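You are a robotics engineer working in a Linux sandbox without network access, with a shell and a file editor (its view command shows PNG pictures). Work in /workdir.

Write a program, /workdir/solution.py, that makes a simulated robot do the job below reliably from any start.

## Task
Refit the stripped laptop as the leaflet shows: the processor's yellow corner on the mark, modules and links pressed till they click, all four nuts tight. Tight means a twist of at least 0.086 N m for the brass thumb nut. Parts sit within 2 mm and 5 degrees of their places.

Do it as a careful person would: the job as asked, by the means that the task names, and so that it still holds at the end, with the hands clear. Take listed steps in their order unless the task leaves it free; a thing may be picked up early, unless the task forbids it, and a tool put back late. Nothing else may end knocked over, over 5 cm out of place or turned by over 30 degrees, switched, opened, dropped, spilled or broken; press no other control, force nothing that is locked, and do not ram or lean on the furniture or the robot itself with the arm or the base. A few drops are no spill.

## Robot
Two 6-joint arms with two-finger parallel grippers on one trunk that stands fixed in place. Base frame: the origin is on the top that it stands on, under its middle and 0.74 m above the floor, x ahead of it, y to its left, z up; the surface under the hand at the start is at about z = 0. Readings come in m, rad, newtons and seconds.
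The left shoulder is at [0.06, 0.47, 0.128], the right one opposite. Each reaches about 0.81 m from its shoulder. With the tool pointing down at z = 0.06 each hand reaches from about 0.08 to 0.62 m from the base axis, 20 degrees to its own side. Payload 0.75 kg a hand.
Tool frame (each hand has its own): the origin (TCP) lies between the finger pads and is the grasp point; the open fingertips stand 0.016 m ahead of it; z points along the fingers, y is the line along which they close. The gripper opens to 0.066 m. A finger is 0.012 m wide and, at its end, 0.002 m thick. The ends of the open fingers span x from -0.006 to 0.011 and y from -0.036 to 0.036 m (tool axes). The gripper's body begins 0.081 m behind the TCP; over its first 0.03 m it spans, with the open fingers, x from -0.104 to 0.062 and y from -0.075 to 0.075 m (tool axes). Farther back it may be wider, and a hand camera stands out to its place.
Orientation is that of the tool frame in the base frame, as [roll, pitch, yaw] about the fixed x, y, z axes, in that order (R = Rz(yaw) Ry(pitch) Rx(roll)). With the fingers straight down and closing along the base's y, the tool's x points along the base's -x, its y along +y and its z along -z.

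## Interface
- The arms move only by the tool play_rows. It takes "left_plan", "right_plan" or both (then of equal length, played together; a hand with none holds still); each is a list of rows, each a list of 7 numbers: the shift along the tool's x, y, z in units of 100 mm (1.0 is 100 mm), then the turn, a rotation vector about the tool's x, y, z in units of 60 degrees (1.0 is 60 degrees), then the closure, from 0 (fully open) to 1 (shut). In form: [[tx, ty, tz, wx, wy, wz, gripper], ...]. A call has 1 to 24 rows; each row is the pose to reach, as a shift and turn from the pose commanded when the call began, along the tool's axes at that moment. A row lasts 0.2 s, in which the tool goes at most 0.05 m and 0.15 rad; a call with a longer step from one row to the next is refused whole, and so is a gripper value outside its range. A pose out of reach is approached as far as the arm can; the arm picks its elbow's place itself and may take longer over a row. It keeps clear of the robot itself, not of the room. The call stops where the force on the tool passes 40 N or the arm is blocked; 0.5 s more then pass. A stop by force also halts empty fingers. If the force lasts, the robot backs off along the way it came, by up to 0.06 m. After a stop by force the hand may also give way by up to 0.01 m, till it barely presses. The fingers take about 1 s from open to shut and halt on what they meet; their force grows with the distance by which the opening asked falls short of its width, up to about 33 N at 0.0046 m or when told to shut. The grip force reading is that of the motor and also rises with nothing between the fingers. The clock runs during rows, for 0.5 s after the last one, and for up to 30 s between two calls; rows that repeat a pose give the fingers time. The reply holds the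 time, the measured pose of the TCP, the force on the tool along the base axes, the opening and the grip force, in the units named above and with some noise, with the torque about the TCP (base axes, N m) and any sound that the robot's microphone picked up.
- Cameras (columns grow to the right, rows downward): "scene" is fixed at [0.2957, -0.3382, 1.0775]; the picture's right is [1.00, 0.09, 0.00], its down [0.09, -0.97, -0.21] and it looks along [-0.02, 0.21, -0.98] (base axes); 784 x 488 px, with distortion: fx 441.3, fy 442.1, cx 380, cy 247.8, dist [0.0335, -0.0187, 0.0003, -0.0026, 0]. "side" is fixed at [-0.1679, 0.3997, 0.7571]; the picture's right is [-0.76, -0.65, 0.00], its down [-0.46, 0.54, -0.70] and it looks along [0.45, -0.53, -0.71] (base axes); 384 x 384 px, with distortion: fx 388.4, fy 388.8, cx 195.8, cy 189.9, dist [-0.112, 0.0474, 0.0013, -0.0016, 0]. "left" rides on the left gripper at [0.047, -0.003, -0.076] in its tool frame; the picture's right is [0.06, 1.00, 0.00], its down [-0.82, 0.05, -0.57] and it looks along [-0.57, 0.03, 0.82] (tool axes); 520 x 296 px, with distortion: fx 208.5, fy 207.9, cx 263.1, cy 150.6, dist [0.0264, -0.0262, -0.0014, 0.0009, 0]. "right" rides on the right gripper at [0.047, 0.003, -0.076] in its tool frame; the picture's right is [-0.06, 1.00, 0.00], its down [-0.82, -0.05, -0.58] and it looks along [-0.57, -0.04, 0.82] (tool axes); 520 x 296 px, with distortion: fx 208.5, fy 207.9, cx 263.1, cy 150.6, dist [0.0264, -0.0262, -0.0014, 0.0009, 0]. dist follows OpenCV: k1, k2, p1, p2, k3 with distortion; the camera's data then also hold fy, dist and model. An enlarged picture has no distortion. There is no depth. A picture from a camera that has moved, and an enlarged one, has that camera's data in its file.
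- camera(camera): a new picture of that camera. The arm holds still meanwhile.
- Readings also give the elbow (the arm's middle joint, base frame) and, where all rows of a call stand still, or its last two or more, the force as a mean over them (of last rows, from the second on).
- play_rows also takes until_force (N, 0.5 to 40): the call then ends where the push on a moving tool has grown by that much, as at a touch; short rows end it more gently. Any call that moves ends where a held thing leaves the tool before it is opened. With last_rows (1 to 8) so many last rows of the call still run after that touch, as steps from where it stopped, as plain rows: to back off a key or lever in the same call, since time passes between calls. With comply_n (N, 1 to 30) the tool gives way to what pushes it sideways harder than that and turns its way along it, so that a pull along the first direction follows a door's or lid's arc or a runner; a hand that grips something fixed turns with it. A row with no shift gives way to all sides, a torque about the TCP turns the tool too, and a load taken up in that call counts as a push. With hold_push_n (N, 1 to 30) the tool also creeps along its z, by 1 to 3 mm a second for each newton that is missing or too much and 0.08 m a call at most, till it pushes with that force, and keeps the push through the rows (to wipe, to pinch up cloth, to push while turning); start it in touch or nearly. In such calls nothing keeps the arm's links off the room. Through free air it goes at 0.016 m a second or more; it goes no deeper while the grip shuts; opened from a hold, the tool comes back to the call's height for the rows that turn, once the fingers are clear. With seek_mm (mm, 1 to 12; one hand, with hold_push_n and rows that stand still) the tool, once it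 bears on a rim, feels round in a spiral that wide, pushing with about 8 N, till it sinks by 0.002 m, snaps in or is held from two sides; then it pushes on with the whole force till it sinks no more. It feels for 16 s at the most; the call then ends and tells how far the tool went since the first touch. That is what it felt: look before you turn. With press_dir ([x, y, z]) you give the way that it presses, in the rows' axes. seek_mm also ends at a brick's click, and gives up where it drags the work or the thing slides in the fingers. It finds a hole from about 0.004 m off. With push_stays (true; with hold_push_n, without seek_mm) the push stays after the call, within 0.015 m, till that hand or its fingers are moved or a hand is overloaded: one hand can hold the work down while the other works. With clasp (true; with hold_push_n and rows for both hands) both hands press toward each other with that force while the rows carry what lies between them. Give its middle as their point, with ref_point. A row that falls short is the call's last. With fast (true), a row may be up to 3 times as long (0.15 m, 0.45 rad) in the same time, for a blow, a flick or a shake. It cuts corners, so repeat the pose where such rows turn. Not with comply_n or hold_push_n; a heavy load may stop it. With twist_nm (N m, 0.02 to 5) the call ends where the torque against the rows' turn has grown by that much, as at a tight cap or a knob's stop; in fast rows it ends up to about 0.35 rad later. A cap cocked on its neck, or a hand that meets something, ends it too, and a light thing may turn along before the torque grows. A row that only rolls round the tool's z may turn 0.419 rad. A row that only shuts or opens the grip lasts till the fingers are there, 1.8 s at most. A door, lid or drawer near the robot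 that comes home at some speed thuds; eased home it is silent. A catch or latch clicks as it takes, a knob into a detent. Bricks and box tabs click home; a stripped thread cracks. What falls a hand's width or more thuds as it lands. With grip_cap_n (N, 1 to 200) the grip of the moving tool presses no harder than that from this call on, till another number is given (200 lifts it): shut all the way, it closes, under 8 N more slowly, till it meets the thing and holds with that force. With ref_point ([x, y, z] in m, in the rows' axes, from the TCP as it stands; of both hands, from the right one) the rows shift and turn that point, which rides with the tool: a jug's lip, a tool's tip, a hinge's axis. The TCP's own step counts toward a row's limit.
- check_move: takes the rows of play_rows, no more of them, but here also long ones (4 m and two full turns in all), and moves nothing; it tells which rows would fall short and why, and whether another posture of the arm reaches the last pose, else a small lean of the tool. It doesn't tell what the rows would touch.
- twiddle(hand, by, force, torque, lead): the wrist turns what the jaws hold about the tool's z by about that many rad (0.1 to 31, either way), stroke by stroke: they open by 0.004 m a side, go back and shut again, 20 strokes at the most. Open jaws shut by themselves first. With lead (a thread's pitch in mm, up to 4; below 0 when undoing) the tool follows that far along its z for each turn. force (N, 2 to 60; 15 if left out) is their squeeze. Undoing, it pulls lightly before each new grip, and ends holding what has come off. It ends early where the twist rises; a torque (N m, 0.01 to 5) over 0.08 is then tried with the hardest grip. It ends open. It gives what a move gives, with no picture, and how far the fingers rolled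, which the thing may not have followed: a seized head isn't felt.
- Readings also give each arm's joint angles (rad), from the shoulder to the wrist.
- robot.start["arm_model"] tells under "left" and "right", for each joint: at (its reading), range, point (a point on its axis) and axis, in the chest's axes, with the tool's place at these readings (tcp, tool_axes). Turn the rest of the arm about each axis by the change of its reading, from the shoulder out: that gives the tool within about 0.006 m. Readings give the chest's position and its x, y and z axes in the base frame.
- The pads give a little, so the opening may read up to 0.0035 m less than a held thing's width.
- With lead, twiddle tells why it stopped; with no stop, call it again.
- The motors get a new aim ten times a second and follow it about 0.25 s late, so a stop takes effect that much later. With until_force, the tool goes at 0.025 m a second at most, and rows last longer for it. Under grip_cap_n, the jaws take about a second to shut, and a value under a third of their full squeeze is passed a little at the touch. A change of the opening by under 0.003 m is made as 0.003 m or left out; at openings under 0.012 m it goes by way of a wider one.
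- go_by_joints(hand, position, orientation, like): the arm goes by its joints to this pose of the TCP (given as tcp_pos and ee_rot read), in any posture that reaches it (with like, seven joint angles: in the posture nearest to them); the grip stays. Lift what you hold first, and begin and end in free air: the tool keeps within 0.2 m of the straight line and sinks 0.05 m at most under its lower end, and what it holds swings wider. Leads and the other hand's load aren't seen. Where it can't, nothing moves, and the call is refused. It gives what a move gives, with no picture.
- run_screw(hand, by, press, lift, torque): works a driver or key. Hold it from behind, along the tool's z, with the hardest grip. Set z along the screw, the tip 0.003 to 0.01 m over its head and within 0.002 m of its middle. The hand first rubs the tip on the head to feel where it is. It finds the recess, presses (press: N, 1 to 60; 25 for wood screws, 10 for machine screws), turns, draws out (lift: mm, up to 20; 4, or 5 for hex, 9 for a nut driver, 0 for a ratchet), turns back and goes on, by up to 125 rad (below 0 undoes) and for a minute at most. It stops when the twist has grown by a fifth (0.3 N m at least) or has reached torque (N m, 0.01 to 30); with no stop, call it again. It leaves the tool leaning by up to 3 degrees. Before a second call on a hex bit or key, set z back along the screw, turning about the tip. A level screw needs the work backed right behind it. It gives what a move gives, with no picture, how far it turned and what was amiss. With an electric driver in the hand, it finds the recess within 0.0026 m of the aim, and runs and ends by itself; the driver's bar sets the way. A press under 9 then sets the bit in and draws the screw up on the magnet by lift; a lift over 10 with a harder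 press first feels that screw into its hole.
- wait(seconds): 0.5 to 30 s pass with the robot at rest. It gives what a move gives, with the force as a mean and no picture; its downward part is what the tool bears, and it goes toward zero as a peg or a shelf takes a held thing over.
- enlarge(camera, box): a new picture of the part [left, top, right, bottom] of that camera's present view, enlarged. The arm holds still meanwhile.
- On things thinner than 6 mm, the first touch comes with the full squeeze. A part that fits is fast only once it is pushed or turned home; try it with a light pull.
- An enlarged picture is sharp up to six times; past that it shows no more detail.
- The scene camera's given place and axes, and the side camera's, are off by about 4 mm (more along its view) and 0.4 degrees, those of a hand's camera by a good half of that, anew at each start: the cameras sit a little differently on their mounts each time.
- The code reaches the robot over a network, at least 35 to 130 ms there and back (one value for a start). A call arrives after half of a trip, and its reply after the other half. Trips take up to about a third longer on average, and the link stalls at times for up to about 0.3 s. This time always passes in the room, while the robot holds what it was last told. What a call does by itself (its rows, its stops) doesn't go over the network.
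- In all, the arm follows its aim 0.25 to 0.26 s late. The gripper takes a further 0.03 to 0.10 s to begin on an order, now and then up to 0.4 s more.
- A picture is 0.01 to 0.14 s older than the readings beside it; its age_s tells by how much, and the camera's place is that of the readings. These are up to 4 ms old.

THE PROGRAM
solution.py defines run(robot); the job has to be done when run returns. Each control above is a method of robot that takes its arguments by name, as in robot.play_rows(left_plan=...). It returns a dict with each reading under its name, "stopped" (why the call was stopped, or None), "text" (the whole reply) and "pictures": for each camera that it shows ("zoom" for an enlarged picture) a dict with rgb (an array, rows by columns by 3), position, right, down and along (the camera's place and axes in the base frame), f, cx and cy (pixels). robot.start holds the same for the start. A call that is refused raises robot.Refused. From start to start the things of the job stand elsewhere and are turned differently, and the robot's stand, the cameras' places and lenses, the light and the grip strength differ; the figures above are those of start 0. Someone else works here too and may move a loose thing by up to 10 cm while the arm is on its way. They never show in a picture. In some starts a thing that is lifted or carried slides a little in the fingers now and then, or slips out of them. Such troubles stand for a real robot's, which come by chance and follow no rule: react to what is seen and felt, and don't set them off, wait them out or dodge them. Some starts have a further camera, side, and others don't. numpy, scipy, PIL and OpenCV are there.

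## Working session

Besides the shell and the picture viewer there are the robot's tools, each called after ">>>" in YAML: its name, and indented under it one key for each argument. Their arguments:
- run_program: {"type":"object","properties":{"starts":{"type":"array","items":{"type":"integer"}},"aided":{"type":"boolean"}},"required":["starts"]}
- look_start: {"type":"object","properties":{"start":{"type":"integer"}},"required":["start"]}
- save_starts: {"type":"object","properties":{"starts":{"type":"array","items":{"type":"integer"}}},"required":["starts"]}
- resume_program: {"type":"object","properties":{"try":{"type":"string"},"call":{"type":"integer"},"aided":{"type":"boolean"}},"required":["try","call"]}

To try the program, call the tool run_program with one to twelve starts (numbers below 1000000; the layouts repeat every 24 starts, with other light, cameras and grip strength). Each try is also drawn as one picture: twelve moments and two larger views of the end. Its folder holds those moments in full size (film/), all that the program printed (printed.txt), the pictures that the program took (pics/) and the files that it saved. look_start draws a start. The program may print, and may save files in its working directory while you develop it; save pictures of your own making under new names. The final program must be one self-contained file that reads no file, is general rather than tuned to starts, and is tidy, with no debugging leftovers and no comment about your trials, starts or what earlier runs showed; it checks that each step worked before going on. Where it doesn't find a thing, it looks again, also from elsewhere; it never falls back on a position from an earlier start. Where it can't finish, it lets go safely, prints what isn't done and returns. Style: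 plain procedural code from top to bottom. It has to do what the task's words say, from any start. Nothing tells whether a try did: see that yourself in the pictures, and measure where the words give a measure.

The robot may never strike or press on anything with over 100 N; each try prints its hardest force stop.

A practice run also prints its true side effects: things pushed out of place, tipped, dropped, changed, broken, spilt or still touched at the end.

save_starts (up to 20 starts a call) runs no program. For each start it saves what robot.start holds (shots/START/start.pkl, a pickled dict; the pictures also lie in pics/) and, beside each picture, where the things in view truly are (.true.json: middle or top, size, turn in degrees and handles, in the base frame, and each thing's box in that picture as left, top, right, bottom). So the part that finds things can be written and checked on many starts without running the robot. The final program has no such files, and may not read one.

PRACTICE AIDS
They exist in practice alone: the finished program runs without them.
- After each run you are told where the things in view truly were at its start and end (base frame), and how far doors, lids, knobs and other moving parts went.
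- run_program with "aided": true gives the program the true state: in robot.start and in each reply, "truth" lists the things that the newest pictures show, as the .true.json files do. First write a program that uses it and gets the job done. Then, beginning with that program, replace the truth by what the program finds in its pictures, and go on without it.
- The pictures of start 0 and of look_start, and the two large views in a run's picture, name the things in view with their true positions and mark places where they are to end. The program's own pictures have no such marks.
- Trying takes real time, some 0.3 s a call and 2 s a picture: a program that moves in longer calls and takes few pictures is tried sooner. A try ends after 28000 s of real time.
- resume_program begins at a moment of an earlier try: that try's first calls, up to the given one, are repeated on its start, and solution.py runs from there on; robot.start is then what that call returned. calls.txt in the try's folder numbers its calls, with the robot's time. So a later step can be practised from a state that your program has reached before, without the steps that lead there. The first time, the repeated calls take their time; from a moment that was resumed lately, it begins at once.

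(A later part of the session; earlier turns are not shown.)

>>> run_program:
  starts: [14,3,5,2]
  aided: true

```text
start 14: the program ran to its end; ended at 1600 s after 1800 calls; force stops 0; side effects: none; picture: runs/022_start14/film.png
truly, at the start (base frame, m): blower fan middle [0.352, 0.205, 0.014], turned -77.0 degrees; blue marked speaker middle [0.22, 0.239, 0.014], turned -63.0 degrees; blower fan middle [0.398, -0.259, 0.014], turned 100.0 degrees; red marked speaker middle [0.236, -0.256, 0.014], turned 9.0 degrees; processor middle [0.381, -0.356, 0.017], turned -90.0 degrees; copper heat sink middle [0.464, -0.041, 0.017], turned -90.0 degrees; purple port board middle [0.306, -0.355, 0.02], turned -90.0 degrees; flat battery middle [0.474, 0.259, 0.015], turned -90.0 degrees; memory module middle [0.393, 0.289, 0.018], turned -90.0 degrees; solid state drive middle [0.473, -0.281, 0.019], turned -90.0 degrees; memory module middle [0.331, 0.289, 0.018], turned -90.0 degrees; solid state drive middle [0.473, -0.396, 0.019], turned -90.0 degrees; radio card middle [0.269, 0.289, 0.018], turned -90.0 degrees; yellow link middle [0.54, -0.415, 0.004], turned 18.0 degrees; red link middle [0.239, -0.453, 0.012], turned -34.0 degrees; brass thumb nut middle [0.159, 0.063, 0.005], turned -5.0 degrees
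truly, at the end (base frame, m): blower fan middle [0.353, 0.206, 0.014], turned -77.0 degrees; blue marked speaker middle [0.22, 0.239, 0.014], turned -63.0 degrees; blower fan middle [0.396, -0.269, 0.014], turned 88.0 degrees; red marked speaker middle [0.239, -0.275, 0.014], turned -1.0 degrees; processor middle [0.381, -0.356, 0.017], turned -90.0 degrees; copper heat sink middle [0.464, -0.041, 0.017], turned -90.0 degrees; purple port board middle [0.318, -0.187, 0.029], turned -82.0 degrees; flat battery middle [0.249, -0.076, 0.024], turned -87.0 degrees; memory module middle [0.393, 0.289, 0.018], turned -90.0 degrees; solid state drive middle [0.473, -0.281, 0.019], turned -90.0 degrees; memory module middle [0.331, 0.289, 0.018], turned -90.0 degrees; solid state drive middle [0.473, -0.396, 0.019], turned -90.0 degrees; radio card middle [0.269, 0.289, 0.018], turned -90.0 degrees; yellow link middle [0.315, -0.138, 0.028], turned -89.0 degrees; red link middle [0.282, -0.04, 0.024], turned -86.0 degrees; brass thumb nut middle [0.212, 0.032, 0.022], turned -81.0 degrees
Not done: nut
Not done: red link
Not done: port board
Not done: yellow link

start 3: the program crashed; ended at 1689 s after 1882 calls; force stops 0; side effects: none; picture: runs/022_start3/film.png
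truly, at the start (base frame, m): blower fan middle [0.394, 0.191, 0.014], turned -90.0 degrees; blue marked speaker middle [0.188, 0.22, 0.015], turned -31.0 degrees; blower fan middle [0.213, -0.38, 0.014], turned 158.0 degrees; red marked speaker middle [0.159, -0.256, 0.011], turned -82.0 degrees; processor middle [0.381, -0.356, 0.017], turned -90.0 degrees; copper heat sink middle [0.464, -0.041, 0.017], turned -90.0 degrees; purple port board middle [0.306, -0.355, 0.02], turned -90.0 degrees; flat battery middle [0.474, 0.259, 0.015], turned -90.0 degrees; memory module middle [0.393, 0.289, 0.018], turned -90.0 degrees; solid state drive middle [0.473, -0.281, 0.019], turned -90.0 degrees; memory module middle [0.331, 0.289, 0.018], turned -90.0 degrees; solid state drive middle [0.473, -0.396, 0.019], turned -90.0 degrees; radio card middle [0.269, 0.289, 0.018], turned -90.0 degrees; yellow link middle [0.384, -0.293, 0.012], turned -3.0 degrees; red link middle [0.5, -0.269, 0.012], turned 155.0 degrees; brass thumb nut middle [0.12, 0.176, 0.005], turned -94.0 degrees
truly, at the end (base frame, m): blower fan middle [0.285, 0.075, 0.023], turned -64.0 degrees; blue marked speaker middle [0.153, 0.026, 0.023], turned -64.0 degrees; blower fan middle [0.392, -0.143, 0.027], turned -64.0 degrees; red marked speaker middle [0.271, -0.214, 0.023], turned -64.0 degrees; processor middle [0.332, -0.035, 0.025], turned -64.0 degrees; copper heat sink middle [0.343, -0.029, 0.027], turned -63.0 degrees; purple port board middle [0.343, -0.173, 0.022], turned -64.0 degrees; flat battery middle [0.474, 0.259, 0.015], turned -90.0 degrees; memory module middle [0.393, 0.289, 0.018], turned -90.0 degrees; solid state drive middle [0.473, -0.281, 0.019], turned -90.0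 degrees; memory module middle [0.331, 0.289, 0.018], turned -90.0 degrees; solid state drive middle [0.473, -0.396, 0.019], turned -90.0 degrees; radio card middle [0.269, 0.289, 0.018], turned -90.0 degrees; yellow link middle [0.384, -0.293, 0.012], turned -3.0 degrees; red link middle [0.5, -0.269, 0.012], turned 155.0 degrees; brass thumb nut middle [0.12, 0.176, 0.005], turned -94.0 degrees
Not done: red speaker
solution.py:739: RuntimeWarning: invalid value encountered in sqrt
  spread = np.sqrt(doubt[0, 0] + doubt[1, 1])
Not done: fan
Traceback (most recent call last):
  File "solution.py", line 1518, in run
    try: _run(_Proxy(robot))
         ~~~~^^^^^^^^^^^^^^^
  File "solution.py", line 1395, in run
    if not fit_part(cell, name, number):
           ~~~~~~~~^^^^^^^^^^^^^^^^^^^^
  File "solution.py", line 1447, in outer
    try: r = inner(*a, **k)
             ~~~~~^^^^^^^^^
  File "solution.py", line 1375, in fit_part
    if make_fast(cell, way["arm"], seat):
       ~~~~~~~~~^^^^^^^^^^^^^^^^^^^^^^^^
  File "solution.py", line 1342, in make_fast
    done = thread_on(cell, arm, seat) and tighten(cell, arm, seat)
                                          ~~~~~~~^^^^^^^^^^^^^^^^^
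  File "solution.py", line 1528, in tighten
    r=_t(cell,arm,seat);_dump(cell)
  File "solution.py", line 1447, in outer
    try: r = inner(*a, **k)
             ~~~~~^^^^^^^^^
  File "solution.py", line 1307, in tighten
    steer(cell, arm, over_stud(arm, seat, height), 1, 0.8 * MM, 1 * MM)
    ~~~~~^^^^^^^^^^^^^^^^^^^^^^^^^^^^^^^^^^^^^^^^^^^^^^^^^^^^^^^^^^^^^^
  File "solution.py", line 1447, in outer
    try: r = inner(*a, **k)
             ~~~~~^^^^^^^^^
  File "solution.py", line 655, in steer
    if play(cell, arm, [start + share * (goal - start) + arm["bias"]]):
       ~~~~^^^^^^^^^^^^^^^^^^^^^^^^^^^^^^^^^^^^^^^^^^^^^^^^^^^^^^^^^^^
  File "solution.py", line 1447, in outer
    try: r = inner(*a, **k)
             ~~~~~^^^^^^^^^
  File "solution.py", line 602, in play
    reply = cell["robot"].play_rows(**{arm["hand"] + "_plan": rows}, **options)
  File "solution.py", line 1419, in call
    rep = getattr(s.r, name)(**k)
Refused: row 1 steps farther than a row can; nothing moved

start 5: the program crashed; ended at 977 s after 1021 calls; force stops 9, the hardest at 44 N; side effects: ws sink is still touched; picture: runs/022_start5/film.png
truly, at the start (base frame, m): blower fan middle [0.448, 0.193, 0.014], turned -146.0 degrees; blue marked speaker middle [0.293, 0.177, 0.014], turned -90.0 degrees; blower fan middle [0.309, -0.489, 0.011], turned 175.0 degrees; red marked speaker middle [0.238, -0.25, 0.014], turned -64.0 degrees; processor middle [0.381, -0.356, 0.017], turned -90.0 degrees; copper heat sink middle [0.464, -0.041, 0.017], turned -90.0 degrees; purple port board middle [0.306, -0.355, 0.02], turned -90.0 degrees; flat battery middle [0.542, 0.301, 0.013], turned -169.0 degrees; memory module middle [0.393, 0.289, 0.018], turned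 -90.0 degrees; solid state drive middle [0.473, -0.281, 0.019], turned -90.0 degrees; memory module middle [0.331, 0.289, 0.018], turned -90.0 degrees; solid state drive middle [0.473, -0.396, 0.019], turned -90.0 degrees; radio card middle [0.269, 0.289, 0.018], turned -90.0 degrees; yellow link middle [0.214, -0.404, 0.012], turned 112.0 degrees; red link middle [0.538, -0.466, 0.004], turned 132.0 degrees; brass thumb nut middle [0.07, 0.15, 0.005], turned 121.0 degrees
truly, at the end (base frame, m): blower fan middle [0.33, 0.075, 0.023], turned -75.0 degrees; blue marked speaker middle [0.192, 0.052, 0.023], turned -75.0 degrees; blower fan middle [0.393, -0.157, 0.023], turned -75.0 degrees; red marked speaker middle [0.263, -0.207, 0.023], turned -75.0 degrees; processor middle [0.357, -0.042, 0.025], turned -74.0 degrees; copper heat sink middle [0.368, -0.038, 0.027], turned -74.0 degrees; purple port board middle [0.306, -0.355, 0.02], turned -90.0 degrees; flat battery middle [0.543, 0.301, 0.013], turned -170.0 degrees; memory module middle [0.393, 0.289, 0.018], turned -90.0 degrees; solid state drive middle [0.473, -0.281, 0.019], turned -90.0 degrees; memory module middle [0.331, 0.289, 0.018], turned -90.0 degrees; solid state drive middle [0.473, -0.396, 0.019], turned -90.0 degrees; radio card middle [0.269, 0.289, 0.018], turned -90.0 degrees; yellow link middle [0.214, -0.404, 0.012], turned 112.0 degrees; red link middle [0.538, -0.466, 0.004], turned 132.0 degrees; brass thumb nut middle [0.07, 0.15, 0.005], turned 121.0 degrees
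Not done: fan
Not done: port board
Traceback (most recent call last):
  File "solution.py", line 1518, in run
    try: _run(_Proxy(robot))
         ~~~~^^^^^^^^^^^^^^^
  File "solution.py", line 1395, in run
    if not fit_part(cell, name, number):
           ~~~~~~~~^^^^^^^^^^^^^^^^^^^^
  File "solution.py", line 1447, in outer
    try: r = inner(*a, **k)
             ~~~~~^^^^^^^^^
  File "solution.py", line 1375, in fit_part
    if make_fast(cell, way["arm"], seat):
       ~~~~~~~~~^^^^^^^^^^^^^^^^^^^^^^^^
  File "solution.py", line 1342, in make_fast
    done = thread_on(cell, arm, seat) and tighten(cell, arm, seat)
                                          ~~~~~~~^^^^^^^^^^^^^^^^^
  File "solution.py", line 1528, in tighten
    r=_t(cell,arm,seat);_dump(cell)
  File "solution.py", line 1447, in outer
    try: r = inner(*a, **k)
             ~~~~~^^^^^^^^^
  File "solution.py", line 1307, in tighten
    steer(cell, arm, over_stud(arm, seat, height), 1, 0.8 * MM, 1 * MM)
    ~~~~~^^^^^^^^^^^^^^^^^^^^^^^^^^^^^^^^^^^^^^^^^^^^^^^^^^^^^^^^^^^^^^
  File "solution.py", line 1447, in outer
    try: r = inner(*a, **k)
             ~~~~~^^^^^^^^^
  File "solution.py", line 655, in steer
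    if play(cell, arm, [start + share * (goal - start) + arm["bias"]]):
       ~~~~^^^^^^^^^^^^^^^^^^^^^^^^^^^^^^^^^^^^^^^^^^^^^^^^^^^^^^^^^^^
  File "solution.py", line 1447, in outer
    try: r = inner(*a, **k)
             ~~~~~^^^^^^^^^
  File "solution.py", line 602, in play
    reply = cell["robot"].play_rows(**{arm["hand"] + "_plan": rows}, **options)
  File "solution.py", line 1419, in call
    rep = getattr(s.r, name)(**k)
Refused: row 1 steps farther than a row can; nothing moved

start 2: the program crashed; ended at 314 s after 309 calls; force stops 4, the hardest at 45 N; side effects: none; picture: runs/022_start2/film.png
truly, at the start (base frame, m): blower fan middle [0.394, 0.191, 0.014], turned -90.0 degrees; blue marked speaker middle [0.164, 0.263, 0.011], turned 89.0 degrees; blower fan middle [0.394, -0.273, 0.014], turned -90.0 degrees; red marked speaker middle [0.189, -0.253, 0.014], turned 88.0 degrees; processor middle [0.381, -0.356, 0.017], turned -90.0 degrees; copper heat sink middle [0.464, -0.041, 0.017], turned -90.0 degrees; purple port board middle [0.306, -0.355, 0.02], turned -90.0 degrees; flat battery middle [0.474, 0.259, 0.015], turned -90.0 degrees; memory module middle [0.393, 0.289, 0.018], turned -90.0 degrees; solid state drive middle [0.473, -0.281, 0.019], turned -90.0 degrees; memory module middle [0.331, 0.289, 0.018], turned -90.0 degrees; solid state drive middle [0.472, -0.396, 0.019], turned -91.0 degrees; radio card middle [0.269, 0.289, 0.018], turned -90.0 degrees; yellow link middle [0.497, -0.418, 0.012], turned 68.0 degrees; red link middle [0.223, -0.446, 0.012], turned 151.0 degrees; brass thumb nut middle [0.177, 0.212, 0.007], turned -92.0 degrees
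truly, at the end (base frame, m): blower fan middle [0.372, 0.079, 0.023], turned -90.0 degrees; blue marked speaker middle [0.233, 0.093, 0.023], turned -90.0 degrees; blower fan middle [0.373, -0.16, 0.023], turned -90.0 degrees; red marked speaker middle [0.233, -0.175, 0.023], turned -90.0 degrees; processor middle [0.381, -0.356, 0.017], turned -90.0 degrees; copper heat sink middle [0.464, -0.041, 0.017], turned -90.0 degrees; purple port board middle [0.306, -0.355, 0.02], turned -90.0 degrees; flat battery middle [0.474, 0.259, 0.015], turned -90.0 degrees; memory module middle [0.393, 0.289, 0.018], turned -90.0 degrees; solid state drive middle [0.473, -0.281, 0.019], turned -90.0 degrees; memory module middle [0.331, 0.289, 0.018], turned -90.0 degrees; solid state drive middle [0.472, -0.396, 0.019], turned -91.0 degrees; radio card middle [0.269, 0.289, 0.018], turned -90.0 degrees; yellow link middle [0.497, -0.418, 0.012], turned 68.0 degrees; red link middle [0.223, -0.446, 0.012], turned 151.0 degrees; brass thumb nut middle [0.177, 0.212, 0.007], turned -92.0 degrees
Traceback (most recent call last):
  File "solution.py", line 1518, in run
    try: _run(_Proxy(robot))
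         ~~~~^^^^^^^^^^^^^^^
  File "solution.py", line 1395, in run
    if not fit_part(cell, name, number):
           ~~~~~~~~^^^^^^^^^^^^^^^^^^^^
  File "solution.py", line 1447, in outer
    try: r = inner(*a, **k)
             ~~~~~^^^^^^^^^
  File "solution.py", line 1373, in fit_part
    way = fetch(cell, name, seat)
  File "solution.py", line 1327, in fetch
    thing = search(cell, name, seat)
  File "solution.py", line 1127, in search
    park(cell, arm, ahead, outward)
    ~~~~^^^^^^^^^^^^^^^^^^^^^^^^^^^
  File "solution.py", line 1447, in outer
    try: r = inner(*a, **k)
             ~~~~~^^^^^^^^^
  File "solution.py", line 1048, in park
    take_readings(arm, cell["robot"].go_by_joints(hand=arm["hand"], position=here[:3, 3].tolist(),
                       ~~~~~~~~~~~~~~~~~~~~~~~~~~^^^^^^^^^^^^^^^^^^^^^^^^^^^^^^^^^^^^^^^^^^^^^^^^^
  File "solution.py", line 1419, in call
    rep = getattr(s.r, name)(**k)
Refused: it found no way there; nothing moved
```

```bash
cd /workdir; wc -l src/*.py dev/dbg.py; cat dbg.sh mk.sh; ls runs | tail -8
```

```text
  331 src/a_vision.py
  171 src/b_models.py
  183 src/c_arm.py
  151 src/d_seeing.py
  214 src/e_planning.py
   93 src/f_finding.py
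  255 src/g_job.py
  126 dev/dbg.py
 1524 total
#!/bin/bash
# usage: dbg.sh 'python lines appended'
cat /workdir/src/[a-y]_*.py /workdir/dev/dbg.py > /workdir/solution.py; echo "$1" >> /workdir/solution.py; python -m py_compile /workdir/solution.py
#!/bin/bash
cat "$@" > /workdir/solution.py
020_start3
021_start14
021_start3
021_start5
022_start14
022_start2
022_start3
022_start5
```

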